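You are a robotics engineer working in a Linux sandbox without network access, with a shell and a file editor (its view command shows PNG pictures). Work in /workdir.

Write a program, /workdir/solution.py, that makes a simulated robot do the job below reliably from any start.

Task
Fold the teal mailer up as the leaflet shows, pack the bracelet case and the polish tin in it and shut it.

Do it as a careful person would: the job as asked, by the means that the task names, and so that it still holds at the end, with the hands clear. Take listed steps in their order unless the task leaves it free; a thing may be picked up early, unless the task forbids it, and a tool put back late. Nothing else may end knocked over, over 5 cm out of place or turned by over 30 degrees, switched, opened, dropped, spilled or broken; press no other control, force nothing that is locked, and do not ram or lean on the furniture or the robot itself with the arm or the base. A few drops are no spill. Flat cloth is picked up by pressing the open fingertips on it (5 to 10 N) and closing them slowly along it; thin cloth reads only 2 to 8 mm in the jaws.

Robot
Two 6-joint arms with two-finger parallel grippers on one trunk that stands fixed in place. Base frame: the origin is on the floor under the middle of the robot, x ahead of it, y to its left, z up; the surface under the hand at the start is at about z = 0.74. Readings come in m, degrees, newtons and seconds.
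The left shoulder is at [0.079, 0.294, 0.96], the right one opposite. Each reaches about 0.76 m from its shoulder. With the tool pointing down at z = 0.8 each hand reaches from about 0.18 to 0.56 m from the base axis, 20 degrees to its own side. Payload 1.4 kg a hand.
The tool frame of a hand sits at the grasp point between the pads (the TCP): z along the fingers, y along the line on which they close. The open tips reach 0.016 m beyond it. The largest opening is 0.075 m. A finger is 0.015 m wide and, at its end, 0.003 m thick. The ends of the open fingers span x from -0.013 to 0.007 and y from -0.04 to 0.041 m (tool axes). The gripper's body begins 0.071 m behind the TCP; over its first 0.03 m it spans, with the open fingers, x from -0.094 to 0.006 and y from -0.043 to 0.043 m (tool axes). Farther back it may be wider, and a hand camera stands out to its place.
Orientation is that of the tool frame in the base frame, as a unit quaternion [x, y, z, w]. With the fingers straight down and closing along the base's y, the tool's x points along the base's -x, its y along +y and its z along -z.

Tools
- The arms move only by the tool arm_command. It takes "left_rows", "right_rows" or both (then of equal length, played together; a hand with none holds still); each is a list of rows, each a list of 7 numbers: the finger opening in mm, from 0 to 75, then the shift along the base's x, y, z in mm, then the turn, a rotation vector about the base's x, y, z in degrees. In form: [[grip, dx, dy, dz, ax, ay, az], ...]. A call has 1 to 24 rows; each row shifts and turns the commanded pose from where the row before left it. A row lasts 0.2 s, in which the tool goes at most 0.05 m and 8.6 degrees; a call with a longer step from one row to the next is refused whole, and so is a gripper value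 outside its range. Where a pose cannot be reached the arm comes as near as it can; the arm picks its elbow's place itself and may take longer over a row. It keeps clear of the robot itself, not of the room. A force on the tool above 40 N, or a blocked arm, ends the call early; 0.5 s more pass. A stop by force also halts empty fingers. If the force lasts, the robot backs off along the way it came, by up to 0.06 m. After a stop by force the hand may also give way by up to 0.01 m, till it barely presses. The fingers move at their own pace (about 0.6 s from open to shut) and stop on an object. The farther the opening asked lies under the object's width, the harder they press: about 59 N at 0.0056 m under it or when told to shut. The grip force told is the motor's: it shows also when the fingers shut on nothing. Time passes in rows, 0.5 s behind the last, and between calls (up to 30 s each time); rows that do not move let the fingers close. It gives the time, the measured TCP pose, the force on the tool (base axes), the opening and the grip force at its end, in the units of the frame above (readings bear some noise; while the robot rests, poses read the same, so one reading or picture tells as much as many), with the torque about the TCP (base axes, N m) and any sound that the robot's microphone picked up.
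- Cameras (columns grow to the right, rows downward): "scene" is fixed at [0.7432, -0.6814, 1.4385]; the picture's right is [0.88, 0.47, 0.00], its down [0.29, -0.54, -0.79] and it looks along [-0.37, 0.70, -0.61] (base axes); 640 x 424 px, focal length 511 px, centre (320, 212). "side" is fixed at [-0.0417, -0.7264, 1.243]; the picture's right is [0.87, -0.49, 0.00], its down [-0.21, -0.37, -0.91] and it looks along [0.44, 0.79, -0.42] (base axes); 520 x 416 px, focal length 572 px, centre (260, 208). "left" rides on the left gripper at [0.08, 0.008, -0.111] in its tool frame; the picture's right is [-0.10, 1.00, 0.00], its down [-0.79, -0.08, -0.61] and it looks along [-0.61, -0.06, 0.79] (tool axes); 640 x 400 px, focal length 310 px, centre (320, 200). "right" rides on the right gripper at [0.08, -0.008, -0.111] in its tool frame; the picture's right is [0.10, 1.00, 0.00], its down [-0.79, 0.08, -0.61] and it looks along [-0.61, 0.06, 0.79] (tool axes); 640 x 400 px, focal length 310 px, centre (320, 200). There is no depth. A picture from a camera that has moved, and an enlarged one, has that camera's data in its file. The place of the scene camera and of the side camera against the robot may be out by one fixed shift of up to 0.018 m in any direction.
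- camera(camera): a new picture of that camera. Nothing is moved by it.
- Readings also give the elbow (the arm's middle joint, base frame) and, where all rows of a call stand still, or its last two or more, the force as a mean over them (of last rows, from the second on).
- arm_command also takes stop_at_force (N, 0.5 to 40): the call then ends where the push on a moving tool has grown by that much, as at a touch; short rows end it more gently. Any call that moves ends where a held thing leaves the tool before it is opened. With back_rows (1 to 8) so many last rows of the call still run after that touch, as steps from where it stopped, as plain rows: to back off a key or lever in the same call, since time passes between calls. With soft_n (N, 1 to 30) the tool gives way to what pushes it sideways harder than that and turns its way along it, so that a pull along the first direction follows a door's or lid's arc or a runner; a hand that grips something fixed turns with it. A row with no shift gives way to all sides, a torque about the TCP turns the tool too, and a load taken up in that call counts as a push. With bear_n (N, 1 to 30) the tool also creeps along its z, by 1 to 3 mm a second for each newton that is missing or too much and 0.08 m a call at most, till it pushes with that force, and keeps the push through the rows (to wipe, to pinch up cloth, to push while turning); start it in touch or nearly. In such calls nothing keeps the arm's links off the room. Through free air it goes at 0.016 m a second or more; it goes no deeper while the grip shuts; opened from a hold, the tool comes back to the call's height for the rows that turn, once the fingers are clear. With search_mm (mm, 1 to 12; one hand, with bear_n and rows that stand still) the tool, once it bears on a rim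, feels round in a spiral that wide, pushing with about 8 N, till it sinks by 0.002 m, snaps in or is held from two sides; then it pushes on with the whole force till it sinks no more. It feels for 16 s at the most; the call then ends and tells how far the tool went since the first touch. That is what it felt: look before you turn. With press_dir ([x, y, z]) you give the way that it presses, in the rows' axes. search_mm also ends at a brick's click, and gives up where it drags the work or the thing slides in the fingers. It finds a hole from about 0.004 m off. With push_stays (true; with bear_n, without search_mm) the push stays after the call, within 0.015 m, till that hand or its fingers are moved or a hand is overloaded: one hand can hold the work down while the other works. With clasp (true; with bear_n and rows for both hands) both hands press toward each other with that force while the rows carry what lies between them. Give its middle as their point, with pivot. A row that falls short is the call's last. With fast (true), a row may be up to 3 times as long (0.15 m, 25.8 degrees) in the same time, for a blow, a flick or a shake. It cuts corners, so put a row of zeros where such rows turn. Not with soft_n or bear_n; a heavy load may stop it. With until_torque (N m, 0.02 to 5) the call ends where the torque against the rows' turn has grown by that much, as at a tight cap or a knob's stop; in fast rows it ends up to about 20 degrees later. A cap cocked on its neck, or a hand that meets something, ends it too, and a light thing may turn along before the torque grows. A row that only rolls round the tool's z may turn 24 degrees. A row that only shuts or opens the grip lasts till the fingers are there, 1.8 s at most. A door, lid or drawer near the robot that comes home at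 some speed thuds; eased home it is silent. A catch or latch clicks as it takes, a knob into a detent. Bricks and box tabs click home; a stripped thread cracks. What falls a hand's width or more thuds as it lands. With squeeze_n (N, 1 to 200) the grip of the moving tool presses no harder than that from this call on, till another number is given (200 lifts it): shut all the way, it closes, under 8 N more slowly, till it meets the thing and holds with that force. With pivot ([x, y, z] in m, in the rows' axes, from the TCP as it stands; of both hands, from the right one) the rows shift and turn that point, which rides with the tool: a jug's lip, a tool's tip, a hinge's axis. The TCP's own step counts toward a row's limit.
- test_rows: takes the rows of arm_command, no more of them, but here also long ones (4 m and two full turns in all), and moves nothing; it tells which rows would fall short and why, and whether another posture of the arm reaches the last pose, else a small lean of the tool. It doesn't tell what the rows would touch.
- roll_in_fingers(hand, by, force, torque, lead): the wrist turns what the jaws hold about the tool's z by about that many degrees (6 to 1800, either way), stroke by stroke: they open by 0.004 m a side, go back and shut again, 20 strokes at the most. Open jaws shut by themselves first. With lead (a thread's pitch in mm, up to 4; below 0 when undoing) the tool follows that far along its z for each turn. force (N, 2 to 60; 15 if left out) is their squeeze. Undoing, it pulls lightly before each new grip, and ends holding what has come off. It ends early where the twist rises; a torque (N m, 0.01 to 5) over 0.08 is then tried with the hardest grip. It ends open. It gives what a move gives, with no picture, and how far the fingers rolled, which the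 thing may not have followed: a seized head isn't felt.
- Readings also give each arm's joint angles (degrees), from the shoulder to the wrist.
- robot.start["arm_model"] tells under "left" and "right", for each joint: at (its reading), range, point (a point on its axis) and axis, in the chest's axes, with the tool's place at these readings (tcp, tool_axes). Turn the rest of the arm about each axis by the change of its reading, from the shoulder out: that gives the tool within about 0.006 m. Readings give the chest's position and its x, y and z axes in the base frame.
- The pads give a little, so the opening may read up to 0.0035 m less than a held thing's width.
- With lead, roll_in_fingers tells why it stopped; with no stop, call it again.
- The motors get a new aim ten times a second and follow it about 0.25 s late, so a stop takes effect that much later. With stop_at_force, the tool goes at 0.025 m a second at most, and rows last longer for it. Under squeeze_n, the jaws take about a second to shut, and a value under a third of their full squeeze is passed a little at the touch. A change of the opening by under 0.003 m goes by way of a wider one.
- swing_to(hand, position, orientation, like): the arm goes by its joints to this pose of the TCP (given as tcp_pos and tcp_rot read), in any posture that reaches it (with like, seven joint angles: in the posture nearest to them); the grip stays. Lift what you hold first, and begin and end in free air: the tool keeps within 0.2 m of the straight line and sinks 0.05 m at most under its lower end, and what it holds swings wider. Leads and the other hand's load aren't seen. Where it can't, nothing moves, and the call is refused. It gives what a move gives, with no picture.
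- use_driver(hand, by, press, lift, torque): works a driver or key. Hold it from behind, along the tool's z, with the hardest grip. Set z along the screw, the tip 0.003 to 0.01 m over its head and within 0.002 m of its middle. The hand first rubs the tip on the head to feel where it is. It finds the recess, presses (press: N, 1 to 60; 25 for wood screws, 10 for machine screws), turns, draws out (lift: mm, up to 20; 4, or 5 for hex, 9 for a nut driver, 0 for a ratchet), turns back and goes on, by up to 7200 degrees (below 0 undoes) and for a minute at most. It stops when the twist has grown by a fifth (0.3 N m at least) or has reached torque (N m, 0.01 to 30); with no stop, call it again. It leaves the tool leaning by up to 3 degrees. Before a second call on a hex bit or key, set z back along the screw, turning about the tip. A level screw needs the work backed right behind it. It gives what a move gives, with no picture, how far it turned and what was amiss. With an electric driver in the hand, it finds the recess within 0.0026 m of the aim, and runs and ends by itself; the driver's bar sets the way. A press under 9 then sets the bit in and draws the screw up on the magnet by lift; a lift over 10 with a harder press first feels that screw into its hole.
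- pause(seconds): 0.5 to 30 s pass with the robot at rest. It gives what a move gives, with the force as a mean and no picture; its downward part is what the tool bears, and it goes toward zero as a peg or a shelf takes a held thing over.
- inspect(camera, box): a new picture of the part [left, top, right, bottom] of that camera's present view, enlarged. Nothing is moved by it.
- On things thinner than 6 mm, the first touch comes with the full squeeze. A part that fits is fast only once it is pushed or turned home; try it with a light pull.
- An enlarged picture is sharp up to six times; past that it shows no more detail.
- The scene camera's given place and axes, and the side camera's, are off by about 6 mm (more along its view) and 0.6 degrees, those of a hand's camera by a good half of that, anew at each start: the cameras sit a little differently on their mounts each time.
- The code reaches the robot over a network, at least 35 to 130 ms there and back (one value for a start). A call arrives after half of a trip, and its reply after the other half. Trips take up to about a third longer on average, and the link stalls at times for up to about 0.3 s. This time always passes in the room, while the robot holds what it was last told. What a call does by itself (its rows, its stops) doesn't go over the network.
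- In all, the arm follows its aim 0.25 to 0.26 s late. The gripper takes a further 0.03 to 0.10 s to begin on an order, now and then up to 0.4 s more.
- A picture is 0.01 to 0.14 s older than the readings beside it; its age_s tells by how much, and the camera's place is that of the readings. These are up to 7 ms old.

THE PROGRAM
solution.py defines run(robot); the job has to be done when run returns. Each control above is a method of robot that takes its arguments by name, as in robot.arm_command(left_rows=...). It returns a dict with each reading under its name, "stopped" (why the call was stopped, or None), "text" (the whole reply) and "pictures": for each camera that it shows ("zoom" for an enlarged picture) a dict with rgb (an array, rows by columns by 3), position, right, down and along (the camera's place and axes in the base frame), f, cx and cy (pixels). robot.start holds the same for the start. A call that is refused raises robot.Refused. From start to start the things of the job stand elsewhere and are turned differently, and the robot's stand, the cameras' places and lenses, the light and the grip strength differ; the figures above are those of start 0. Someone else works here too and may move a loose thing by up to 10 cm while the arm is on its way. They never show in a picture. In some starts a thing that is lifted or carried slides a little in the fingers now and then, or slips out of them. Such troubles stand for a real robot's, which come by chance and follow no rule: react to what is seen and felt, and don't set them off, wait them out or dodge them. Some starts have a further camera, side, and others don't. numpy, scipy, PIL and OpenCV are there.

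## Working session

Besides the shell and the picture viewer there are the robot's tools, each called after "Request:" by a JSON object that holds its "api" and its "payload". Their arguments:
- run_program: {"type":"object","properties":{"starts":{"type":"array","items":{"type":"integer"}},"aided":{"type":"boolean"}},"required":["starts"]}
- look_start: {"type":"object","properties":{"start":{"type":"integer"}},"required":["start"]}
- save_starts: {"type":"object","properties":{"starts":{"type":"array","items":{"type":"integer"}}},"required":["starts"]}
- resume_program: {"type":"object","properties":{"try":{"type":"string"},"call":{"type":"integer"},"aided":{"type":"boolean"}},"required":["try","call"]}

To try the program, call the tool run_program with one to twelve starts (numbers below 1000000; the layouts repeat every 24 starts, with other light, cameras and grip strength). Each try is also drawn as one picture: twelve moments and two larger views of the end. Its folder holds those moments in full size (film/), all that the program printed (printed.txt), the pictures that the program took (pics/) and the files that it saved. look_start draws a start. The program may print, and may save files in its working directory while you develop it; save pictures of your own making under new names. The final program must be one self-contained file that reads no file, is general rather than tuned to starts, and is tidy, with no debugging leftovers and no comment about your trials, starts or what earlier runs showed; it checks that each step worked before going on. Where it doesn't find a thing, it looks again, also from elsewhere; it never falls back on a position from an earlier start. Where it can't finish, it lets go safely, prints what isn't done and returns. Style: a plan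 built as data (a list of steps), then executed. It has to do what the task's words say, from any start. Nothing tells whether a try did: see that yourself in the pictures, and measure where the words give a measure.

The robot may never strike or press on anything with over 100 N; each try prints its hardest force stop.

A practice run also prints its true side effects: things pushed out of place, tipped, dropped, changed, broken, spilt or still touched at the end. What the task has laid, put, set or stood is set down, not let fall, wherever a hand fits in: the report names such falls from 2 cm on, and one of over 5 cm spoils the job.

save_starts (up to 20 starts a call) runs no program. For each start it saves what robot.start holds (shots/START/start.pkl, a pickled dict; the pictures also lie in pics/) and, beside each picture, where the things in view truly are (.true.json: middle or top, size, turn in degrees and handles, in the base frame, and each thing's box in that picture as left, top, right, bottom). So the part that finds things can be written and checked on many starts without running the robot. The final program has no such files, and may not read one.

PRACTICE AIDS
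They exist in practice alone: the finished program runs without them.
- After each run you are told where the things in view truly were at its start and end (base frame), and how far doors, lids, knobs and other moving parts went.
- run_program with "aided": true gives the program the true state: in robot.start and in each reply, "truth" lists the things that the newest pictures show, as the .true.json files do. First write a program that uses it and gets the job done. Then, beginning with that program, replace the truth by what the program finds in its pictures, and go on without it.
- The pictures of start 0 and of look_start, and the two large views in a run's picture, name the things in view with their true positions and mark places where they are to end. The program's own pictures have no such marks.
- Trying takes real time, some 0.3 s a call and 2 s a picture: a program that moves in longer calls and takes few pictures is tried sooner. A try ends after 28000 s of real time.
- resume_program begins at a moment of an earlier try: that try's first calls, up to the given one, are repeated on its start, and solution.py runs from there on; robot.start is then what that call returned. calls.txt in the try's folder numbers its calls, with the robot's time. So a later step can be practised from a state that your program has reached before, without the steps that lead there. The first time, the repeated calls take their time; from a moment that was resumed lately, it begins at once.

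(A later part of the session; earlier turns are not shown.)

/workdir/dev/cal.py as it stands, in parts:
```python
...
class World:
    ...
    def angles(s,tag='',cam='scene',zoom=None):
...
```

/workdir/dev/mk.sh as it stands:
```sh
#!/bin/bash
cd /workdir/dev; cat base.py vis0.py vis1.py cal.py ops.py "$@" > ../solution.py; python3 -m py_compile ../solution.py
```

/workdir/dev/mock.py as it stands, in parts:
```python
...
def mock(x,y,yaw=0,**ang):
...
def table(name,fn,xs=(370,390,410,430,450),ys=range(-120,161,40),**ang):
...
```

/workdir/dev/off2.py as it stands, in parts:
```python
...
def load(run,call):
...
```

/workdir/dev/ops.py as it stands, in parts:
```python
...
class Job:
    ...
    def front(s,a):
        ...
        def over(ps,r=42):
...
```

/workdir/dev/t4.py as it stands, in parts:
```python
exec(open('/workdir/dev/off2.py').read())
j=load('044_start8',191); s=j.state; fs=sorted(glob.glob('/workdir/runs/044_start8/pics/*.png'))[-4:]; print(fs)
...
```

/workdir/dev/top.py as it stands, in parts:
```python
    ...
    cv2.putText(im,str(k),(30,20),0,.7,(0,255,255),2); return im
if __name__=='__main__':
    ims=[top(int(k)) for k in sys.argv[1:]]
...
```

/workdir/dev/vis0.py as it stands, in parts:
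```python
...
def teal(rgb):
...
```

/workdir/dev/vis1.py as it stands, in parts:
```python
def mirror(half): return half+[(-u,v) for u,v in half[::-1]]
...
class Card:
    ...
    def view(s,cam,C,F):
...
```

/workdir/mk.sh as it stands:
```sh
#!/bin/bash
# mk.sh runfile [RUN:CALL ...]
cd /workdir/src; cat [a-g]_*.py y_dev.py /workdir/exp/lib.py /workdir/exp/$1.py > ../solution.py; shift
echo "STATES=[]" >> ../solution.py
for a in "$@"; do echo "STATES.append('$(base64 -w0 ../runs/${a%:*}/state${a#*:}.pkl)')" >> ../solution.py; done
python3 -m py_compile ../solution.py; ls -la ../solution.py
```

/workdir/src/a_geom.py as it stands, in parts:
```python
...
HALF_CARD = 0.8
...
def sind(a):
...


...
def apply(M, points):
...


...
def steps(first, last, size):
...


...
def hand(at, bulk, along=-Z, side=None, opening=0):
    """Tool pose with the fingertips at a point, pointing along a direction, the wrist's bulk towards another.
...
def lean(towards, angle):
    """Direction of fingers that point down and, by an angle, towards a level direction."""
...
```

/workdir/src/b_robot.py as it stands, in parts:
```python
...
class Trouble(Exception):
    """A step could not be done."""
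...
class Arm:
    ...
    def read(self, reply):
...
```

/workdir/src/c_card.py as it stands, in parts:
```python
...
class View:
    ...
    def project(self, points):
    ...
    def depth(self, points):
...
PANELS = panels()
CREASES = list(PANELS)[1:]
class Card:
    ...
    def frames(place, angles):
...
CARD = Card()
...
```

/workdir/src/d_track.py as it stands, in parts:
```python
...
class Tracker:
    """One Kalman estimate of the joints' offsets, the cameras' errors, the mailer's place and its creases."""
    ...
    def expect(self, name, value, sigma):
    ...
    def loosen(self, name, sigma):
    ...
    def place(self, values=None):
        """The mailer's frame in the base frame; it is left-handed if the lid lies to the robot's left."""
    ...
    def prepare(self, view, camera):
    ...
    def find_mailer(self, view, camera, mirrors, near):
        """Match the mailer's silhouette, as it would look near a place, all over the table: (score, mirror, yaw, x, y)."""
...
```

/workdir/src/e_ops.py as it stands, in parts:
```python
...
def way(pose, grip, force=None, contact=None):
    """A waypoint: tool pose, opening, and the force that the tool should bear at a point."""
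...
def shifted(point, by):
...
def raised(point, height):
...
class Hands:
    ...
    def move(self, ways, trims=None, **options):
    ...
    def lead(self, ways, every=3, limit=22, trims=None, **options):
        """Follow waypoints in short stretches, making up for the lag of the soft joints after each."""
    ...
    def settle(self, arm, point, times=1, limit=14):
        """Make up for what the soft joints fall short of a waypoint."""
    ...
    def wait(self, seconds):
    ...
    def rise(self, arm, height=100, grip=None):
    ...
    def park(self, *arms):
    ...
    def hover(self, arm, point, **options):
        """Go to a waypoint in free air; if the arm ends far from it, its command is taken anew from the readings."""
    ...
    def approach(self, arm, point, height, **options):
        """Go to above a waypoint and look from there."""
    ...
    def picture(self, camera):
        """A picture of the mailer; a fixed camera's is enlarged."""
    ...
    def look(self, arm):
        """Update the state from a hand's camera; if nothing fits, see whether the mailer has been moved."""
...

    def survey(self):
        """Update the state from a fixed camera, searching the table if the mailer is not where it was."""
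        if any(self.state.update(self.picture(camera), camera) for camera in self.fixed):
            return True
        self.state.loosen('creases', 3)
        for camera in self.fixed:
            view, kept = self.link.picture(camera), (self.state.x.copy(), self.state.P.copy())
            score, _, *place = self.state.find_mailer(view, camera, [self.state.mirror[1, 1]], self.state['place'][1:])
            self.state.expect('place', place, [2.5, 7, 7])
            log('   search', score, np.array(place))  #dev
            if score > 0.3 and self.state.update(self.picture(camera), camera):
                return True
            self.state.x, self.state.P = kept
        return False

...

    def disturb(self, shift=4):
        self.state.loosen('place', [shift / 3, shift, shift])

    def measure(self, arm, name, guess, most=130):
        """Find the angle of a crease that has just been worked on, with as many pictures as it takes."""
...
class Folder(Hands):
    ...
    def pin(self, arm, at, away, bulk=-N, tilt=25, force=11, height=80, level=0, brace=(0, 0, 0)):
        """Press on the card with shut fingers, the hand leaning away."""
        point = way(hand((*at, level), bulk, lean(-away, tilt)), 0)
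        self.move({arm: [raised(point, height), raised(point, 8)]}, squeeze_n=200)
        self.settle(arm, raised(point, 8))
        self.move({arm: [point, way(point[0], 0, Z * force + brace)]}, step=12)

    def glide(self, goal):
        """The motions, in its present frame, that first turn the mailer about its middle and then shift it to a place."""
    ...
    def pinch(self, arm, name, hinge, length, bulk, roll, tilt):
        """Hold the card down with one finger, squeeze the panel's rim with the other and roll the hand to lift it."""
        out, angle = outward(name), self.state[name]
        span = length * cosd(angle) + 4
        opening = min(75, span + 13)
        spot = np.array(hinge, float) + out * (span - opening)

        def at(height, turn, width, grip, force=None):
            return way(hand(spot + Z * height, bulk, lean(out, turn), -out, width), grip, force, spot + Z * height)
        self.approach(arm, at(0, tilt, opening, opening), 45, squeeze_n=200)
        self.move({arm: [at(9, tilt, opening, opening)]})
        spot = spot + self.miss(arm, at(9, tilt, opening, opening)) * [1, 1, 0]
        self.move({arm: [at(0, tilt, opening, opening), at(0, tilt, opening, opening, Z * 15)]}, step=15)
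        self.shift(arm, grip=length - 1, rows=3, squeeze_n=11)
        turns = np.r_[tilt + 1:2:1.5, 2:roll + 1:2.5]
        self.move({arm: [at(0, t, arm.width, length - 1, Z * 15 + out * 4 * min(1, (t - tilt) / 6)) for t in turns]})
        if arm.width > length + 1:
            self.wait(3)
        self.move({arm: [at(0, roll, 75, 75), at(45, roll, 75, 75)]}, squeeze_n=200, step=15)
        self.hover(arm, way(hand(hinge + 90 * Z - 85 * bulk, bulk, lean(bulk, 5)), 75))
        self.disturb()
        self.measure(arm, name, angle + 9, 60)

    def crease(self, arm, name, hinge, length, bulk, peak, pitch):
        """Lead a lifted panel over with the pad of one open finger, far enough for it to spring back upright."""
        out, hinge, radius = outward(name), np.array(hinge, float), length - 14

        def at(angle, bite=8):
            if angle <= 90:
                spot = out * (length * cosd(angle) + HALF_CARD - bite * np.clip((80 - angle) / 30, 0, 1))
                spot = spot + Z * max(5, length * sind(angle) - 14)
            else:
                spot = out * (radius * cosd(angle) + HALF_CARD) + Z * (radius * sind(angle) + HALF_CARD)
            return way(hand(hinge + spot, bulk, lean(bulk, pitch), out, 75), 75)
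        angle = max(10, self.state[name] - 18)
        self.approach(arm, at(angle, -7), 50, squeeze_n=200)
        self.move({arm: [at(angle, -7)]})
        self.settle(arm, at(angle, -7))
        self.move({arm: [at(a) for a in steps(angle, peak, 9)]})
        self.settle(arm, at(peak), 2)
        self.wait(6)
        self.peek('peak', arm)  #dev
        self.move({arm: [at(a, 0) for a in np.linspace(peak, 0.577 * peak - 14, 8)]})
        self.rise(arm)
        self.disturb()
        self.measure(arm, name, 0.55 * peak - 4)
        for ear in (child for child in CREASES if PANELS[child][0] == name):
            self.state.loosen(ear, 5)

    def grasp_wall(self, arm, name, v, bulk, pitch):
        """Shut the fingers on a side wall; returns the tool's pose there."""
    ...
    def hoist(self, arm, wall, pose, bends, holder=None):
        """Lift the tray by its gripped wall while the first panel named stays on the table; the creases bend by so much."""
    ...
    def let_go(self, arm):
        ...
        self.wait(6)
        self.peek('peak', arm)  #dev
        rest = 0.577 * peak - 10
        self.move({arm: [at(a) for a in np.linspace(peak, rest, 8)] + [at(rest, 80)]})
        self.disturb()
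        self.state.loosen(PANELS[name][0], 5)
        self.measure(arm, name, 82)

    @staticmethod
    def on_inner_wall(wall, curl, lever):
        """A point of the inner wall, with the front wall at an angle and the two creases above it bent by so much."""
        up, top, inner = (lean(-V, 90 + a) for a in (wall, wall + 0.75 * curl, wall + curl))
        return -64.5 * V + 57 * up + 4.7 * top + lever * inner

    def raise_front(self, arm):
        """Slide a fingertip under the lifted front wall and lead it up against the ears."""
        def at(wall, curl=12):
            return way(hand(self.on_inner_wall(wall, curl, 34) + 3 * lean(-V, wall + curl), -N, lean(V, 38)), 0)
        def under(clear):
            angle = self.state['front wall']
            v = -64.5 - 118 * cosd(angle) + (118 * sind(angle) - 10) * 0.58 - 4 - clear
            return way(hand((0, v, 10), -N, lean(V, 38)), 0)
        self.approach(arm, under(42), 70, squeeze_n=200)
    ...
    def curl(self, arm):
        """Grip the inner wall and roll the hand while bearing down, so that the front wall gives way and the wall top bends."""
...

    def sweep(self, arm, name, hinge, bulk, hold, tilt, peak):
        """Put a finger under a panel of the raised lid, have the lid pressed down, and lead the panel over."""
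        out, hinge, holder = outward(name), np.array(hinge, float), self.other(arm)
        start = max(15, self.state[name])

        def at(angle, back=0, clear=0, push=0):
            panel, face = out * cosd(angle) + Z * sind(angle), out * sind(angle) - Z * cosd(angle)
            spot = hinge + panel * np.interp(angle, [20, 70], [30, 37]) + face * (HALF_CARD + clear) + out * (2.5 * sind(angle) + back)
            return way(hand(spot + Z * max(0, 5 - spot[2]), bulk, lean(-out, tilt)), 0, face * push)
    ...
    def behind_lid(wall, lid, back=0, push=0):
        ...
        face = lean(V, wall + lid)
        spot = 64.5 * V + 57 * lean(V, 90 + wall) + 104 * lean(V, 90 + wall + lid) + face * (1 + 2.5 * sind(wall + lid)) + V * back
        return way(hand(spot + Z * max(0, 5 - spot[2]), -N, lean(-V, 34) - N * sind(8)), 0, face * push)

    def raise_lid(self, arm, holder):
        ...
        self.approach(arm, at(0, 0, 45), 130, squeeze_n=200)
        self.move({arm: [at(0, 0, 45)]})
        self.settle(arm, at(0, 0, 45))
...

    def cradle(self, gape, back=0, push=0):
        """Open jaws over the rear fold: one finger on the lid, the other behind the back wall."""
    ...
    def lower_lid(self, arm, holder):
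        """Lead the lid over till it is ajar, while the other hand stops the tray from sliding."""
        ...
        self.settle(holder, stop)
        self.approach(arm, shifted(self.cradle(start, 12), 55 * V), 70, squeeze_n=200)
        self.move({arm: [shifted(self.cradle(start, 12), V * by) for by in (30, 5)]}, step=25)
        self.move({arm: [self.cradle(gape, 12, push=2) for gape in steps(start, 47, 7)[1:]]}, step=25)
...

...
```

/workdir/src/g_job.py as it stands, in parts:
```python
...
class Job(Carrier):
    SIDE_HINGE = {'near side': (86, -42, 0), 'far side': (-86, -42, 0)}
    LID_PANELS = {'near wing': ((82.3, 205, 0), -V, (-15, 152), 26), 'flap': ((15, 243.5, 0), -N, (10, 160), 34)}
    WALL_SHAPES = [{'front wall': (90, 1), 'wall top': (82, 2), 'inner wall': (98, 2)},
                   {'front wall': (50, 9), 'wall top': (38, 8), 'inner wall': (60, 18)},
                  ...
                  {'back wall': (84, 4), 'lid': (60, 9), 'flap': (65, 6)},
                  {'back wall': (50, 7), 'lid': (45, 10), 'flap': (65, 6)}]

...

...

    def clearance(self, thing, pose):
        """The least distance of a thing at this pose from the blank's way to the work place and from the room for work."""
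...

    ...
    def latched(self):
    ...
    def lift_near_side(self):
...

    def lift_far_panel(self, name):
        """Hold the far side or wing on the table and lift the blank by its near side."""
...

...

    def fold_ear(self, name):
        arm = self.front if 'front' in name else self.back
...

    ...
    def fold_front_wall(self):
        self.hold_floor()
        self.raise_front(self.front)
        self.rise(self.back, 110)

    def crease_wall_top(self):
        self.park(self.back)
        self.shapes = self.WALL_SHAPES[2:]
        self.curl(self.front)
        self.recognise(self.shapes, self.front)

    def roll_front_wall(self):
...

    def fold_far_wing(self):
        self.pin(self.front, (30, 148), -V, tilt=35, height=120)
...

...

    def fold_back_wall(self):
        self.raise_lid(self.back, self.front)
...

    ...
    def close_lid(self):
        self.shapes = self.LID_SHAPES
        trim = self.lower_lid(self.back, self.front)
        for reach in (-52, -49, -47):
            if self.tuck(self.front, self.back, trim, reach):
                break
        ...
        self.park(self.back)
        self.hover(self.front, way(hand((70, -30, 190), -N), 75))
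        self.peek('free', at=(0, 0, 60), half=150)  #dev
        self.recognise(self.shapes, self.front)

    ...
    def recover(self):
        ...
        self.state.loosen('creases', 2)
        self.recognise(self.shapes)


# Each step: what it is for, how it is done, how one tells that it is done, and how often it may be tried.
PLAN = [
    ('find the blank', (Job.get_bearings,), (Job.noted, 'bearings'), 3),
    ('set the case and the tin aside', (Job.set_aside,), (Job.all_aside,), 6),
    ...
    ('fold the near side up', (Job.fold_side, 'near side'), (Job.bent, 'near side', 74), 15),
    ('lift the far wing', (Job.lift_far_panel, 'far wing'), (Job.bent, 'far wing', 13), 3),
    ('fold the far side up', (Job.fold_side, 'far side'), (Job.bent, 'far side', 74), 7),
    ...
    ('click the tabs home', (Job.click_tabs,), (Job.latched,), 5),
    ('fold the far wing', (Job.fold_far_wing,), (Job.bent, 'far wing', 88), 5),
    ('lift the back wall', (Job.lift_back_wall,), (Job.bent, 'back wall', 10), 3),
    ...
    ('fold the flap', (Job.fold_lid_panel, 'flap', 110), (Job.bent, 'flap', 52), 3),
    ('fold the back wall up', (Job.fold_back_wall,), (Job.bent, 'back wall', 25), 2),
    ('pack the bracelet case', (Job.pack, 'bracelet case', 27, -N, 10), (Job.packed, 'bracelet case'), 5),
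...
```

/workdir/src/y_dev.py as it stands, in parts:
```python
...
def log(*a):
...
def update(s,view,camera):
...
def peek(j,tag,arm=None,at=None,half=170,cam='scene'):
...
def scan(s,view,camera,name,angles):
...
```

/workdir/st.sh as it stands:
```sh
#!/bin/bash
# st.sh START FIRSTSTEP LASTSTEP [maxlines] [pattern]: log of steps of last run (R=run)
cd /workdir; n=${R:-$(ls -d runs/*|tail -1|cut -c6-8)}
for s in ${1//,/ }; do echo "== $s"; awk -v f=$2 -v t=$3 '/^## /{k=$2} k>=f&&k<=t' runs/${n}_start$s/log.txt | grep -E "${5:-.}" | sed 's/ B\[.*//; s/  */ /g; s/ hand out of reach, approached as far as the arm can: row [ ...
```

View /workdir/pics/m.png

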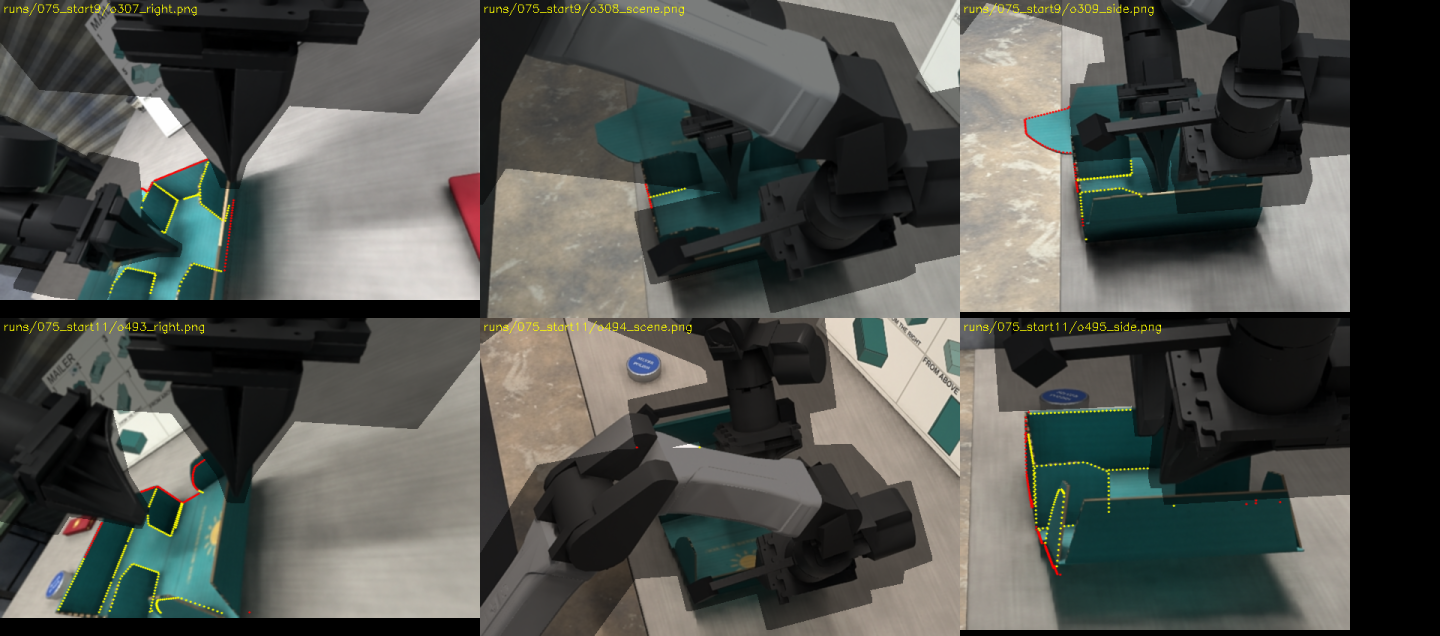

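```bash
cd /workdir; cat dev/off2.py | head -40; ls runs/07[45]_start*/scan*.pkl | wc -l; nproc
```

```text
import pickle,glob,os,sys,json,io
for f in sorted(glob.glob('/workdir/src/[a-g]_*.py')): exec(open(f).read())
np.set_printoptions(precision=1,suppress=True,linewidth=200)
def load(run,call):
    class U(pickle.Unpickler):
        def persistent_load(s,p): return None if p in('robot','none') else globals()[p]
    return U(open(f'/workdir/runs/{run}/state{call}.pkl','rb')).load()[0]
def pic(path):
    d=json.load(open(path[:-4]+'.json')); d['rgb']=cv2.imread(path)[...,::-1]; v=View(d); v.given=v.pose; return v
def draw(s,view,camera,out):
    i,p,n,o,J=s.linearise(view,camera); im=np.uint8(view.rgb[...,::-1]).copy()
    for q,f in zip(p,o): cv2.circle(im,tuple(np.int32(q*8)),7,(0,0,255) if f else (0,255,255),-1,cv2.LINE_AA,3)
    cv2.imwrite(out,im)
550
2
```

```bash
cd /workdir; cat > dev/sc1.py <<'E'
exec(open('/workdir/dev/off2.py').read())
import re as _re
class L: pass
def loadscan(p):
    st,arms,keep,png,camera,name,truth=pickle.load(open(p,'rb'))
    link=L(); link.arms={}
    for n,d in arms.items(): a=Arm.__new__(Arm); a.__dict__.update(d); link.arms[n]=a
    s=Tracker(link); s.__dict__.update(st)
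    v=View.__new__(View); v.__dict__.update(keep); v.rgb=cv2.imdecode(png,1).astype(np.float32)
    r,g,b=v.rgb.transpose(2,0,1); v.teal=(np.minimum(g,1.1*b)-r)/(g+25)
    s.prepare(v,camera); return s,v,camera,name,truth
def region(s,view,name,angles):
    creases=s['creases'].copy(); k=CREASES.index(name); moving=CARD.carries[k]
    def shape(frames,which):
        m=np.zeros(view.teal.shape,np.uint8)
        for M,(_,_,_,o),w in zip(frames,PANELS.values(),which):
            X=apply(M,np.pad(o,((0,0),(0,1))))
            if w and view.depth(X).min()>20: cv2.fillPoly(m,[np.int32(view.project(X).clip(-9999,9999)*8)],1,shift=3)
        return m
    fr=CARD.frames(s.place(),creases)
    rest=cv2.dilate(shape(fr,~moving),np.ones((5,5),np.uint8))
    ev=np.clip((view.teal-0.18)/0.07,-1,1)*(1-view.hidden)*(1-rest)
    d=view.depth(apply(fr[k+1],PANELS[name][1]*0+np.r_[np.mean(PANELS[name][3],0),0]))
    out=[]
    for a in angles:
        creases[k]=a; out.append((ev*shape(CARD.frames(s.place(),creases),moving)).sum()*(d/view.focal)**2)
    return np.array(out)
if __name__=='__main__':
    res=[]; angles=np.arange(0,130,2.5)
    for p in sorted(glob.glob('/workdir/runs/07[45]_start*/scan*.pkl')):
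        s,v,cam,name,truth=loadscan(p)
        if name not in truth: continue
        res.append((p,cam,name,truth[name],s.scan(v,cam,name,angles),region(s,v,name,angles)))
    pickle.dump(res,open('/workdir/dev/scans.pkl','wb'))
E
time python3 dev/sc1.py
cat > dev/sc2.py <<'E'
import pickle,numpy as np,re,collections
res=pickle.load(open('/workdir/dev/scans.pkl','rb')); angles=np.arange(0,130,2.5)
groups=[]
for p,cam,name,t,e,r in res:
    d,c=p.split('/')[-2],int(re.findall(r'scan(\d+)',p)[0])
    if groups and groups[-1][0]==d and groups[-1][1]==name and c-groups[-1][2]<=3: g=groups[-1]; g[2]=c; g[4].append((e,r))
    else: groups.append([d,name,c,t,[(e,r)]])
for w,we in ((0,1),(1/100,1),(1/40,1),(1/20,1),(1/10,1),(1/20,0)):
    bad=collections.Counter(); errs=[]
    for d,name,c,t,l in groups:
        sc=sum(we*e+w*r for e,r in l)-np.minimum(((angles-t-np.random.randn()*3)/12)**2,8); b=angles[sc.argmax()]
        errs.append(abs(b-t))
        if abs(b-t)>6: bad[name]+=1
    print(w,we,len(groups),np.mean(errs).round(2),dict(bad))
E
python3 dev/sc2.py
```

```text
0 1 312 2.64 {'front wall': 14, 'far wing': 2, 'near side': 3, 'far side': 1, 'flap': 4, 'near front ear': 1, 'near wing': 1}
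0.01 1 312 2.54 {'front wall': 17, 'far wing': 2, 'far side': 1, 'flap': 4, 'near front ear': 1, 'near side': 1, 'near wing': 1}
0.025 1 312 2.49 {'front wall': 20, 'far wing': 3, 'far side': 1, 'flap': 4, 'near front ear': 1, 'near wing': 2}
0.05 1 312 2.48 {'front wall': 20, 'far wing': 3, 'far side': 1, 'flap': 4, 'near wing': 3}
0.1 1 312 2.62 {'front wall': 21, 'far wing': 3, 'flap': 5, 'near wing': 4, 'near front ear': 1}
0.05 0 312 2.52 {'front wall': 21, 'far wing': 1, 'near wing': 6, 'near front ear': 1, 'far back ear': 2, 'flap': 1}
real	4m24.962s
user	4m22.363s
sys	0m2.488s
```

```bash
cd /workdir; cat dat.sh; ./dat.sh 374 383 runs/075_start13; ./st.sh 13 20 20 8; grep -n "B\[" runs/075_start13/log.txt | grep -E ":37[0-9] " | grep -o "B\[.*"; echo; ./st.sh 1 14 14 3;  ./st.sh 14 16 16 3; ./st.sh 15 22 22 4
```

```text
#!/bin/bash
cd /workdir; python3 - $1 $2 ${3:-$(ls -d runs/*|tail -1)} <<'Q'
import numpy as np,sys
np.set_printoptions(precision=0,suppress=True,linewidth=200)
for l in open(sys.argv[3]+'/data.txt'):
    n,side,cmd,pose,q,F,tq,tip,w,sq=eval(l); cmd,pose=np.array(cmd),np.array(pose); t=lambda M:M[:3,3]+16*M[:3,2]
    if int(sys.argv[1])<=n<=int(sys.argv[2]): print(n,side[0],'tip',np.array(tip),'lag',t(cmd)-t(pose),'q',np.array(q),'F',np.array(F),'T',np.array(tq)*10,'w %.1f %.0f'%(w,sq))
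Q
374 l tip [22. 24. 10.] lag [ 2. -1. -2.] q [27. 48. 88. 40. 87. 27.] F [ 4. -1.  0.] T [ 0.  1. -0.] w 0.0 41
375 l tip [21. 23.  6.] lag [ 3. -2.  0.] q [27. 48. 88. 40. 87. 27.] F [-7.  2.  1.] T [-0. -0.  0.] w 0.0 40
376 l tip [20. 23.  4.] lag [  4.   2. -26.] q [27. 49. 88. 39. 87. 27.] F [ 0.  0. 12.] T [1. 1. 0.] w 0.0 41
377 r tip [145. 206. 114.] lag [2. 1. 1.] q [ 62.   8. 126.  30. 114. -30.] F [1. 3. 0.] T [ 0.  1. -0.] w 0.2 38
379 r tip [140. 206.   7.] lag [-2.  1. -2.] q [ 60.  27. 134.   1. 113. -36.] F [0. 0. 1.] T [-1.  0. -1.] w 0.2 38
380 r tip [142. 207.   4.] lag [-2.  2. -0.] q [ 60.  28. 134.   1. 113. -36.] F [-1. -1.  3.] T [0. 0. 0.] w 0.2 38
381 r tip [130. 206.   7.] lag [18.  1.  1.] q [ 58.  28. 133.   1. 113. -38.] F [0. 0. 0.] T [-0. -1.  0.] w 0.2 0
382 l tip [21. 28.  7.] lag [-2.  1.  0.] q [27. 48. 88. 40. 86. 26.] F [ 1. -1.  1.] T [ 0.  0. -0.] w 12.0 0
383 l tip [19. 23. 60.] lag [-1.  0.  6.] q [26. 42. 85. 48. 86. 26.] F [ 3. -2. -2.] T [-1. -0.  0.] w 12.0 0
== 13
## 20 fold the near wing t=551
378 right 0.76 bw=19/16~0 nbe=89/94~0
 [381] stopped in row 3 (right hand): the force on the tool passed its limit at 40 N (the readings are from after the stop); the commanded pose is now
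!! trouble stopped in row 3 (right hand): the force on the tool passed its limit at 40 N (the readings are from after the stop); the commanded pose is
389 scene 0.92
390 side 0.90
 shapes [181.6]
395 right 0.87
B[  1. 431. 126.] err[ -0. -11.  -7.] d[ 3. -2.  1.] 1.0
B[  1. 431. 126.] err[  2. -12.  -3.] d[10. -1.  1.] 2.7

== 1
## 14 fold the front wall up t=446
326 left 0.95 wt=1/-5~2 fs=84/83~0
 [329] stopped in row 3 (left hand): the force on the tool passed its limit at 40 N (the readings are from after the stop); the commanded pose is now 
== 14
## 16 roll the inner wall over the ears t=498
 [373] stopped in row 16 (right hand): the force on the tool passed its limit at 40 N (the readings are from after the stop); the commanded pose is no
!! trouble stopped in row 16 (right hand): the force on the tool passed its limit at 40 N (the readings are from after the stop); the commanded pose i
== 15
## 22 fold the back wall up t=774
546 left 0.80 flap=63/63~1
 [549] stopped in row 2 (left hand): the force on the tool passed its limit at 40 N (the readings are from after the stop); the commanded pose is now 
!! trouble stopped in row 2 (left hand): the force on the tool passed its limit at 40 N (the readings are from after the stop); the commanded pose is 
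```

```bash
cd /workdir; cat dev/mock.py; cat dev/m6.py
```

```text
import pickle,glob,os,sys
for f in sorted(glob.glob('/workdir/src/[a-g]_*.py')): exec(open(f).read())
np.set_printoptions(precision=0,suppress=True,linewidth=200); log=lambda *a:0
START=pickle.load(open('/workdir/shots/0/start.pkl','rb'))
LO,HI=Arm.EASY_RANGE
class Mock:
    start=START
def mock(x,y,yaw=0,**ang):
    j=Job(Mock()); j.state.expect('place',[yaw,x,y],1); j.worst=(99,''); j.edge=x-90; j.trace=[]
    for k,v in ang.items(): j.state.expect(k.replace('_',' '),v,1)
    j.peek_thing=j.peek_scan=j.look=j.survey=j.peek=j.wait=j.settle=j.measure=j.sight=j.check_hold=lambda *a,**k:1
    j.slid=lambda *a:np.zeros(3)
    def follow(ways,**k):
        for arm,pts in ways.items():
            for pose,g in pts[::max(1,len(pts)//4)]+pts[-1:]:
                q,ok=arm.solve(pose,arm.joints); m=np.minimum(q-LO,HI-q); tip=apply(pose,TIP)
                w=(m.min(),'%s%d'%(arm.name[0],m.argmin()+1)) if ok else (-99,arm.name[0]+'X')
                if pose[0,3]<235 and abs(tip[1])<200: w=min(w,((pose[0,3]-235)/3,arm.name[0]+'b'))
                j.trace.append((arm.name[0],apply(j.local(pose),TIP),j.local(pose)[:3,2]*100,round(g),round(w[0]),w[1]))
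                j.worst=min(j.worst,w); arm.command=arm.pose=pose; arm.grip=g; arm.width=max(g,1.5)
                if ok: arm.joints=q
    j.link.follow=follow
    return j
def table(name,fn,xs=(370,390,410,430,450),ys=range(-120,161,40),**ang):
    print(name,'y=',list(ys))
    for x in xs:
        row=[]
        for y in ys:
            j=mock(x,y,**ang); fn(j); row.append('%4d%-3s'%(j.worst[0],j.worst[1] if j.worst[0]<4 else ''))
        print('  ',x,*row)
exec(open('/workdir/dev/mock.py').read())
xs=(375,395,415,435); ys=range(5,66,30)
table('liftw',lambda j:j.lift_far_panel('far wing'),xs=xs,ys=ys,near_side=84)
table('lifts',lambda j:j.lift_far_panel('far side'),xs=xs,ys=ys,near_side=84)
for n in ('far side','near side'): table('straight '+n,lambda j:j.straighten_side(n),xs=xs,ys=ys,near_side=78,far_side=76)
table('fw',lambda j:j.fold_far_wing(),xs=xs+(455,),ys=range(-25,96,30),far_wing=19)
table('roll',lambda j:j.roll_in(j.front,j.back),xs=xs,ys=ys,front_wall=42,wall_top=50)
for i,p in enumerate(PLAN): print(i,p[0],end='; ')
```

```bash
cd /workdir; cat > dev/m7.py <<'E'
exec(open('/workdir/dev/mock.py').read())
xs=(375,395,415,435); ys=range(5,126,30)
def liftn(j,v=-35,pitch=28):
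    j.pin(j.back,(97,190),V,-V,height=100)
    pose=j.grasp_wall(j.front,'far side',v,V,pitch); j.hoist(j.front,'far side',pose,{'near wing':42,'far side':-13},j.back); j.let_go(j.front)
table('pin only',lambda j:j.pin(j.back,(97,190),V,-V,height=100),xs=xs,ys=ys)
table('liftn',liftn,xs=xs,ys=ys,near_side=84,far_side=84)
for pitch in (10,20,30):
    table('crease %d'%pitch,lambda j:j.crease(j.back,'near wing',(82.3,203,0),51.7,-V,174,pitch),xs=xs,ys=ys,near_wing=17)
table('pin fr',lambda j:j.pin(j.front,(-20,148),-V,tilt=35,height=120),xs=xs,ys=ys)
E
python3 dev/m7.py
```

```text
pin only y= [5, 35, 65, 95, 125]
   375   -7r3    -5r3    -3r3     0r3     4   
   395   -3r3    -1r3     1r3     4       8   
   415    1r3     3r3     5       9      13   
   435    6       8      10      13      17   
liftn y= [5, 35, 65, 95, 125]
   375   -7r3    -5r3    -3r3     0r3     4   
   395   -3r3    -1r3     1r3     4       8   
   415    1r3     3r3     5       9      13   
   435    6       8      10      13      17   
crease 10 y= [5, 35, 65, 95, 125]
   375   -2r3     0r3     5       9      15   
   395    1r3     5       9      13      19   
   415    6       9      13      17      23   
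   435   11      14      17      22      27   
crease 20 y= [5, 35, 65, 95, 125]
   375   -6r3    -4r3    -1r3     2r3     6   
   395   -2r3     0r3     2r3     6      10   
   415    2r3     4       7      10      15   
   435    7       9      12      15      19   
crease 30 y= [5, 35, 65, 95, 125]
   375   -9r3    -8r3    -6r3    -3r3     0r3 
   395   -4r3    -3r3    -2r3     0r3     3r3 
   415    0r3     1r3     2r3     5       8   
   435    5       6       7       9      12   
pin fr y= [5, 35, 65, 95, 125]
   375   25      34      41      47      44   
   395   16      26      34      40      43   
   415    4      16      25      32      38   
   435  -99lX     3l3    15      23      29   
```

```bash
cd /workdir; ./dat.sh 322 330 runs/075_start1; echo; ./dat.sh 369 374 runs/075_start14; ./st.sh 14 15 16 22 | cut -c1-110; echo; ./dat.sh 540 550 runs/075_start15
```

```text
322 r tip [-1. 19. 11.] lag [-1.  1. -3.] q [ 38.  41. 103.   9.  65. -38.] F [-0. -0.  2.] T [-1.  1. -0.] w 0.1 39
323 r tip [-0. 18.  8.] lag [-1.  1. -3.] q [ 38.  42. 103.   9.  65. -38.] F [4. 2. 1.] T [-0.  0.  0.] w 0.1 39
324 r tip [-6. 12.  3.] lag [-10. -14. -36.] q [ 38.  43. 104.   5.  65. -37.] F [-3. -4. 15.] T [-2.  1. -0.] w 0.1 40
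325 l tip [   7. -203.   78.] lag [8. 0. 2.] q [ -7.  42.  91.  56.  52. -19.] F [-3. -1.  1.] T [1. 1. 0.] w 0.0 43
327 l tip [   8. -203.    7.] lag [8. 1. 3.] q [ -8.  53.  91.  46.  52. -20.] F [-1. -1.  2.] T [0. 1. 0.] w 0.0 44
328 l tip [  -3. -206.   10.] lag [ 5. -0.  3.] q [ -8.  54.  88.  48.  52. -20.] F [-2.  0.  1.] T [0. 0. 0.] w 0.0 44
329 l tip [  -1. -191.    8.] lag [ -4. -29.   3.] q [ -7.  54.  90.  46.  51. -18.] F [ 0.  1. -0.] T [-1.  0.  0.] w 0.0 0
330 l tip [  -0. -190.    9.] lag [ 1.  1. -2.] q [ -7.  53.  90.  46.  50. -18.] F [ 2. -0. -1.] T [-1.  1.  0.] w 11.9 0

372 l tip [  -2. -201.  132.] lag [-2. -1. -2.] q [  4.  19. 106.  50.  71.   9.] F [-1.  2.  2.] T [ 0.  0. -0.] w 12.1 0
373 r tip [-4. 20. 18.] lag [-4.  2. -9.] q [ 35.  41. 103.  19.  63. -52.] F [-2. -1.  1.] T [-0.  0. -0.] w 0.1 0
374 l tip [  -2. -202.  133.] lag [ 0.  0. -0.] q [  4.  19. 106.  50.  71.   9.] F [-0.  0. -0.] T [-0.  0. -0.] w 24.2 0
== 14
## 15 crease the wall top t=451
327 left 0.73 fw=50/45~3
333 >> g72_14_3 iw=9 wt=9 fw=68 F [ 3 -5 4] tip [ 0 -84 85] w 1.2
335 >> g80_28_8 iw=14 wt=37 fw=60 F [ 2 -6 8] tip [ 0 -76 82] w 1.2
337 >> g76_44_8 wt=74 fw=32 F [ 3 -5 3] tip [ 1 -57 64] w 1.2
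339 >> g60_68_5 wt=84 fw=28 F [-1 1 2] tip [ 3 -62 60] w 1.2
341 >> g42_90_4 wt=97 fw=20 F [ 3 -5 2] tip [ 4 -76 51] w 1.2
346 scene 0.94 fw=40/47~7 wt=54/38~9 iw=1/8~6
347 side 0.91 wt=54/44~5 iw=1/12~5
348 left 0.67 wt=54/44~5 iw=1/12~5
349 scene 0.94 fw=40/47~7 wt=54/4~3
350 side 0.88 wt=54/3~3
351 left 0.76 wt=54/8~2
 shapes [252.6 258.4]
354 left 0.00 wt=54/8~2
355 scene 0.94 wt=54/8~2
356 left 0.00 wt=54/8~2
!! trouble the fingers did not take the inner wall
368 scene 0.96 fw=40/47~7 wt=54/38~9 iw=1/8~6
369 side 0.93 wt=54/45~5 iw=1/13~5
370 scene 0.96 fw=40/47~7 wt=54/4~3
371 side 0.90 wt=54/3~3

540 r tip [ 12. 156. 112.] lag [4. 3. 8.] q [31. 44. 78. 44. 62. 33.] F [-2.  0. -1.] T [ 0. -1.  0.] w 0.2 44
542 r tip [20. 18. 13.] lag [ 0.  2. -5.] q [ 14.  43. 107.  22.  56.  16.] F [-2. -1.  4.] T [-2. -0. -1.] w 0.2 44
543 r tip [20. 19. 13.] lag [  1.   3. -11.] q [ 14.  43. 107.  22.  56.  16.] F [-3. -2.  8.] T [-5. -2. -0.] w 0.2 44
544 r tip [19. 16. 11.] lag [  1.  -8. -36.] q [ 13.  43. 107.  22.  57.  16.] F [-4. -1. 20.] T [-16.  -4.  -1.] w 0.2 44
545 l tip [  1. 273. 128.] lag [ 1. -2.  6.] q [ 8. 30. 96. 44. 57.  9.] F [3. 0. 1.] T [ 0.  0. -0.] w 0.0 44
547 l tip [ -2. 271.   6.] lag [-2. -1. -1.] q [  8.  45. 104.  20.  57.  10.] F [-1.  1.  3.] T [ 0.  1. -0.] w 0.0 44
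548 l tip [ -1. 271.   4.] lag [-4. -1. -0.] q [  8.  45. 104.  19.  57.  10.] F [ 5.  0. -1.] T [-0.  1. -0.] w 0.0 44
549 l tip [ -4. 246.   8.] lag [ -5. -15.  -3.] q [ 12.  45. 104.  17.  58.  15.] F [ 5. -0. -1.] T [-1.  1. -0.] w 0.0 0
550 l tip [ -4. 246.   8.] lag [ 0. -0. -0.] q [ 12.  45. 104.  18.  58.  15.] F [-2. -1.  1.] T [-0. -0.  0.] w 11.8 0
```

```bash
cd /workdir; cp -r src src_bak_075; python3 - <<'E'
def sub(p,pairs):
    s=open(p).read()
    for a,b in pairs:
        if isinstance(a,tuple):
            i=s.index(a[0]); k=s.index(a[1],i); s=s[:i]+b+s[k:]
        else:
            assert s.count(a)==1,(a,s.count(a)); s=s.replace(a,b)
    open(p,'w').write(s)
open('dev/sub.py','w').write('''def sub(p,pairs):
    s=open(p).read()
    for a,b in pairs:
        if isinstance(a,tuple):
            i=s.index(a[0]); k=s.index(a[1],i); s=s[:i]+b+s[k:]
        else:
            assert s.count(a)==1,(a,s.count(a)); s=s.replace(a,b)
    open(p,'w').write(s)
''')
sub('src/e_ops.py',[
(("    def survey(self):","    def disturb("),'''    def overlook(self, arm, v):
        """Take a hand to where its camera sees the inside of the card."""
        self.rise(arm, 150)
        self.hover(arm, way(hand((40, v, 170), -N, lean(-N, 8)), 75), squeeze_n=200)

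    def survey(self):
        """Update the state from a fixed camera, searching the table if the mailer is not where it was."""
        return any(self.state.update(self.picture(camera), camera) for camera in self.fixed) or self.best_of([{}], self.search)

    def search(self):
        self.state.loosen('creases', 3)
        for camera in self.fixed:
            view = self.link.picture(camera)
            score, _, *place = self.state.find_mailer(view, camera, [self.state.mirror[1, 1]], self.state['place'][1:])
            log('   search', score, np.array(place))  #dev
            if score > 0.3:
                self.state.expect('place', place, [2.5, 7, 7])
                if share := self.state.update(self.picture(camera), camera):
                    return share * score
        return 0

    def best_of(self, shapes, fit):
        """Fit the state to each shape, a table of creases' angles and their spread, and keep the best; 0 if none fits."""
        fits = [(0, self.state.x, self.state.P)]
        for shape in shapes:
            self.state.x, self.state.P = (values.copy() for values in fits[0][1:])
            for name, (angle, spread) in shape.items():
                self.state.expect(name, angle, spread)
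            fits.append((fit(), self.state.x, self.state.P))
        log('   shapes', np.array([fit[0] * 100 for fit in fits[1:]]))  #dev
        share, self.state.x, self.state.P = max(fits, key=lambda found: found[0])
        return share

    def recognise(self, shapes, *arms):
        """Find out which of some shapes the mailer has, and where it is."""
        views = {camera: self.picture(camera) for camera in (*self.fixed, *(arm.name for arm in arms))}
        if not (self.best_of(shapes, lambda: sum(self.state.update(view, camera) for camera, view in views.items()))
                or self.best_of(shapes, self.search)):
            raise Trouble('the mailer does not look as it should')

'''),
("self.move({arm: [raised(point, height), raised(point, 8)]}, squeeze_n=200)","self.move({arm: [raised(point, above) for above in (height, 36, 20, 8)]}, squeeze_n=200)"),
("    def crease(self, arm, name, hinge, length, bulk, peak, pitch):","    def crease(self, arm, name, hinge, length, bulk, peak, pitch, push=0):"),
("        def at(angle, bite=8):\n","        def at(angle, bite=8, push=0):\n"),
("            return way(hand(hinge + spot, bulk, lean(bulk, pitch), out, 75), 75)\n","            return way(hand(hinge + spot, bulk, lean(bulk, pitch), out, 75), 75, lean(out, angle) * push, hinge + spot)\n"),
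("""        self.move({arm: [at(a) for a in steps(angle, peak, 9)]})
        self.settle(arm, at(peak), 2)
""","""        points = [at(a, push=push * np.clip((a - 40) / 30, 0, 1)) for a in steps(angle, peak, 9)]
        if push:
            self.lead({arm: points + points[-1:] * 3})
        else:
            self.move({arm: points})
            self.settle(arm, points[-1], 2)
"""),
("self.measure(arm, name, 0.55 * peak - 4)","self.measure(arm, name, 0.55 * peak - 4 + 2 * push)"),
("""(118 * sind(angle) - 10) * 0.58 - 4 - clear
            return way(hand((0, v, 10), -N, lean(V, 38)), 0)""","""(118 * sind(angle) - 16) * 0.58 - 4 - clear
            return way(hand((0, v, 16), -N, lean(V, 38)), 0)"""),
("""        self.disturb()
        self.measure(arm, 'front wall', 49, 100)
""","""        self.disturb()
"""),
(("    def sweep(self","    @staticmethod\n    def behind_lid"),'''    def sweep_flap(self, arm, holder, peak):
        """Put a finger under the flap of the raised lid, have the lid pressed down, and lead the flap over."""
        start = max(15, self.state['flap'])

        def at(angle, back=0, clear=0, push=0):
            panel, face = lean(V, 90 + angle), lean(V, angle)
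            spot = (15, 243.5, 0) + panel * np.interp(angle, [20, 70], [30, 37]) + face * (HALF_CARD + clear)
            spot = spot + V * (2.5 * sind(angle) + back) + Z * max(0, 12 - spot[2])
            return way(hand(spot, -N, lean(-V, 34)), 0, face * push)
        if start < 30:
            self.pin(holder, (20, 25), -V, tilt=5, force=7, height=100)
            self.disturb()
            outside = at(0, 30)
            self.approach(arm, outside, 110, squeeze_n=200)
            self.move({arm: [raised(outside, 20), outside]})
            self.settle(arm, outside)
            self.move({arm: [at(0, 5), at(15)]}, step=20)
            self.peek('under', arm)  #dev
            self.rise(holder, 85)
        self.pin(holder, (10, 160), -V, tilt=30, force=9, height=85)
        if start >= 30:
            self.move({arm: [raised(at(start, clear=16), 80), at(start, clear=16)]}, squeeze_n=200)
        points = [at(a, push=np.interp(a, [20, 50], [0, 3])) for a in steps(start, peak, 10)]
        self.lead({arm: points + points[-1:] * 3})
        self.wait(5)
        self.peek('peak', arm)  #dev
        self.move({arm: [at(a, clear=np.interp(peak - a, [25, 60], [0, 8])) for a in np.linspace(peak, 0.58 * peak - 17, 7)]})
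        self.rise(arm, 130)
        self.rise(holder, 120)
        self.disturb(6)
        self.state.loosen('back wall', 4)
        self.state.loosen('lid', 2)

'''),
("spot + Z * max(0, 5 - spot[2]), -N, lean(-V, 34) - N * sind(8))","spot + Z * max(0, 14 - spot[2]), -N, lean(-V, 34) - N * sind(8))"),
("self.move({arm: [at(0, 0, 45)]})","self.move({arm: [raised(at(0, 0, 45), 20), at(0, 0, 45)]})"),
("self.approach(arm, shifted(self.cradle(start, 12), 55 * V), 70, squeeze_n=200)","self.approach(arm, shifted(self.cradle(start, 12), 60 * V), 70, squeeze_n=200)"),
("V * by) for by in (30, 5)]","V * by) for by in (60, 5)]"),
])
sub('src/g_job.py',[
("    LID_PANELS = {'near wing': ((82.3, 205, 0), -V, (-15, 152), 26), 'flap': ((15, 243.5, 0), -N, (10, 160), 34)}\n",""),
("""                  {'back wall': (50, 7), 'lid': (45, 10), 'flap': (65, 6)}]""","""                  {'back wall': (50, 7), 'lid': (45, 10), 'flap': (65, 6)},
                  {'back wall': (43, 6), 'lid': (5, 10), 'flap': (62, 5)}]"""),
("    def clearance(self","""    def lid_place(self):
        \"\"\"Where the back hand can get round the lid.\"\"\"
        return np.array([0, max(np.clip(self.edge + 190, 395, 415), self.edge + 85), 120 * self.front.side])

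    def placed(self, slack=1):
        return (abs(self.state['place'] - self.lid_place()) < np.array([8, 15, 20]) * (slack + 0.3 * self.attempt)).all()

    def clearance(self"""),
(("    def lift_far_panel","    def fold_ear"),'''    def lift_panel(self, name):
        """Hold a side or a wing on the table and lift the blank by the opposite side."""
        n, wall = (1, 'far side') if 'near' in name else (-1, 'near side')
        self.pin(self.back, (100 * n, 55) if 'side' in name else (97 * n, 190), V, -V, height=100)
        pose = self.grasp_wall(self.front, wall, -35, V, 28)
        self.hoist(self.front, wall, pose, {name: 42, wall: 0 if self.latched() else -13}, self.back)
        self.let_go(self.front)
        if not self.latched():
            self.state.loosen('far wing' if 'side' in name else 'far side', 5)
        self.measure(self.front if 'side' in name else self.back, name, 18, 50)

    def fold_side(self, name):
        far = name == 'far side'
        if self.state[name] < (14 if far else 11):
            return self.lift_panel(name) if far else self.lift_near_side()
        self.pin(self.back, (30 if far else -10, 95), V)
        self.crease(self.front, name, self.SIDE_HINGE[name], 57, V, 170 if self.state[name] > 60 else 160, 20 if far else 10)
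        self.rise(self.back)

'''),
("""        self.raise_front(self.front)
        self.rise(self.back, 110)
""","""        self.raise_front(self.front)
        self.rise(self.back, 110)
        self.park(self.back)
        self.overlook(self.front, -20)
        self.measure(self.front, 'front wall', 49, 100)
"""),
("""        self.curl(self.front)
""","""        self.curl(self.front)
        self.overlook(self.front, -20)
"""),
(("    def fold_far_wing","    def fold_back_wall"),'''    def fold_wing(self, name):
        n = 1 if name == 'near wing' else -1
        if self.state[name] < 11:
            return self.lift_panel(name)
        self.pin(self.front, (-15 if n > 0 else 30, 148), -V, tilt=35, height=120)
        self.crease(self.back, name, (82.3 * n, 203, 0), 51.7, -V, 168 + 2 * self.attempt, 25 if n > 0 else 30, 3)
        self.rise(self.front, 120)
        self.park(self.back)

    def slide_tray(self):
        goal, pose = self.lid_place(), self.grasp_wall(self.front, 'near side', -25, V, 28)
        points = [way(M @ pose, 0) for phase in self.glide(goal) for M in phase]
        self.move({self.front: points})
        self.settle(self.front, points[-1])
        self.state.expect('place', goal, [2.5, 6, 6])
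        self.let_go(self.front)
        self.look(self.front)

    def lift_back_wall(self):
        """Tip the tray back on its lid."""
        pose = self.grasp_wall(self.front, 'near side', -10, V, 30)
        self.hoist(self.front, 'near side', pose, {'back wall': 50})
        self.let_go(self.front)
        self.rise(self.front, 130)
        self.measure(self.front, 'back wall', 16, 50)

    def fold_flap(self):
        self.sweep_flap(self.back, self.front, 110 + 5 * self.attempt)
        self.park(self.front)
        self.overlook(self.back, 140)
        self.measure(self.back, 'flap', 61)

'''),
("""        self.shapes = self.LID_SHAPES
        trim =""","""        self.shapes = self.LID_SHAPES
        if not self.placed(2.5):
            self.slide_tray()
        trim ="""),
("""        self.hover(self.front, way(hand((70, -30, 190), -N), 75))
""","""        self.hover(self.front, way(hand((70, -30, 190), -N), 75))
"""),
("""        self.recognise(self.shapes)


""","""        self.recognise(self.shapes)
        self.overlook(self.front, -40)
        self.recognise(self.shapes, self.front)


"""),
("(Job.lift_far_panel, 'far wing')","(Job.lift_panel, 'far wing')"),
(("    ('fold the far wing'","    ('fold the back wall up'"),'''    ('fold the far wing', (Job.fold_wing, 'far wing'), (Job.bent, 'far wing', 88), 6),
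    ('slide the tray along', (Job.slide_tray,), (Job.placed,), 4),
    ('fold the near wing', (Job.fold_wing, 'near wing'), (Job.bent, 'near wing', 88), 8),
    ('lift the back wall', (Job.lift_back_wall,), (Job.bent, 'back wall', 10), 3),
    ('fold the flap', (Job.fold_flap,), (Job.bent, 'flap', 50), 4),
'''),
])
E
cat > dev/m7.py <<'E'
exec(open('/workdir/dev/mock.py').read())
xs=(380,395,415,435); ys=range(90,151,30)
def L(j): j.link.clicks=2; return j
table('liftn',lambda j:L(j).fold_wing('near wing'),xs=xs,ys=ys,near_side=90,far_side=90)
table('foldn',lambda j:j.fold_wing('near wing'),xs=xs,ys=ys,near_wing=17)
table('back',lambda j:j.lift_back_wall(),xs=xs,ys=ys,near_side=90)
table('flap',lambda j:j.fold_flap(),xs=xs,ys=ys,near_side=90)
table('over',lambda j:j.overlook(j.front,-20),xs=xs+(455,),ys=range(-20,161,45),near_side=90)
table('lower',lambda j:j.lower_lid(j.back,j.front),xs=xs,ys=ys,back_wall=42,lid=9)
E
python3 dev/m7.py; grep "^saved\|^##" runs/075_start{10,14,9}/log.txt | grep -A1 -E "## (13|17) " | grep saved
```

```text
liftn y= [90, 120, 150]
   380   -5l3    -8l3   -10l3 
   395   -2l3    -5l3    -7l3 
   415    1l3    -1l3    -3l3 
   435    5       2l3     1l3 
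foldn y= [90, 120, 150]
   380    0r3     3r3     8   
   395    2r3     6      11   
   415    7      10      15   
   435   12      15      18   
back y= [90, 120, 150]
   380    3l3     0l3    -1l3 
   395    6       3l3     2l3 
   415    9       8       7   
   435    7      12      12   
flap y= [90, 120, 150]
   380   18      16      13   
   395   18      15      11   
   415   16      13       9   
   435   14      10       6   
over y= [-20, 25, 70, 115, 160]
   380   11      11      11      11      11   
   395   11      11      11      11      11   
   415   10      11      11      11      11   
   435    7      11      11      11      11   
   455    3l4    11      11      11      11   
lower y= [90, 120, 150]
   380   23      23      23   
   395   27      27      27   
   415   33      31      26   
   435   32      28      23   
runs/075_start10/log.txt:saved 410 t 556.1
runs/075_start14/log.txt:saved 427 t 566.0
```

```bash
cd /workdir; cat > dev/m7.py <<'E'
exec(open('/workdir/dev/mock.py').read())
xs=(380,395,415,435); ys=range(90,151,30)
def liftn(j,v=-35,pitch=28):
    j.pin(j.back,(97,190),V,-V,height=100)
    pose=j.grasp_wall(j.front,'far side',v,V,pitch); j.hoist(j.front,'far side',pose,{'near wing':42},j.back); j.let_go(j.front)
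for v,p in ((-25,15),(-25,5),(-35,10)): table('liftn %d %d'%(v,p),lambda j:liftn(j,v,p),xs=xs,ys=ys,near_side=90,far_side=90)
E
python3 dev/m7.py; grep -E "^saved|^##" runs/075_start9/log.txt | grep -B1 -E "## 14 "; for s in 10 14 11; do grep -E "^saved|^##" runs/075_start$s/log.txt | grep -B1 -E "## (14|18) " | tr '\n' ' '; done
```

```text
liftn -25 15 y= [90, 120, 150]
   380    0r3    -1l3    -5l3 
   395    4       0l3    -2l3 
   415    8       4       1l3 
   435   12       8       5   
liftn -25 5 y= [90, 120, 150]
   380    0r3     4       0l3 
   395    4       6       2l3 
   415    8      10       6   
   435    4      11      10   
liftn -35 10 y= [90, 120, 150]
   380    0r3     0l3    -4l3 
   395    4       2l3    -1l3 
   415    8       6       2l3 
   435   13       9       6   
## 13 straighten the near side t=421
## 14 fold the front wall up t=421
## 13 straighten the near side t=449 ## 14 fold the front wall up t=449 -- saved 410 t 556.1 ## 18 fold the far wing t=556 ## 13 straighten the near side t=399 ## 14 fold the front wall up t=399 -- saved 427 t 566.0 ## 18 fold the far wing t=566 ## 13 straighten the near side t=390 ## 14 fold the front wall up t=390 -- saved 410 t 564.1 ## 18 fold the far wing t=564 
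```

```bash
cd /workdir; python3 - <<'E'
exec(open('dev/sub.py').read())
sub('src/g_job.py',[("pose = self.grasp_wall(self.front, wall, -35, V, 28)","pose = self.grasp_wall(self.front, wall, -33, V, 8 if n > 0 else 28)")])
E
./mk.sh b
```

```text
-rw-r--r-- 1 agent agent 106146 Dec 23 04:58 ../solution.py
```

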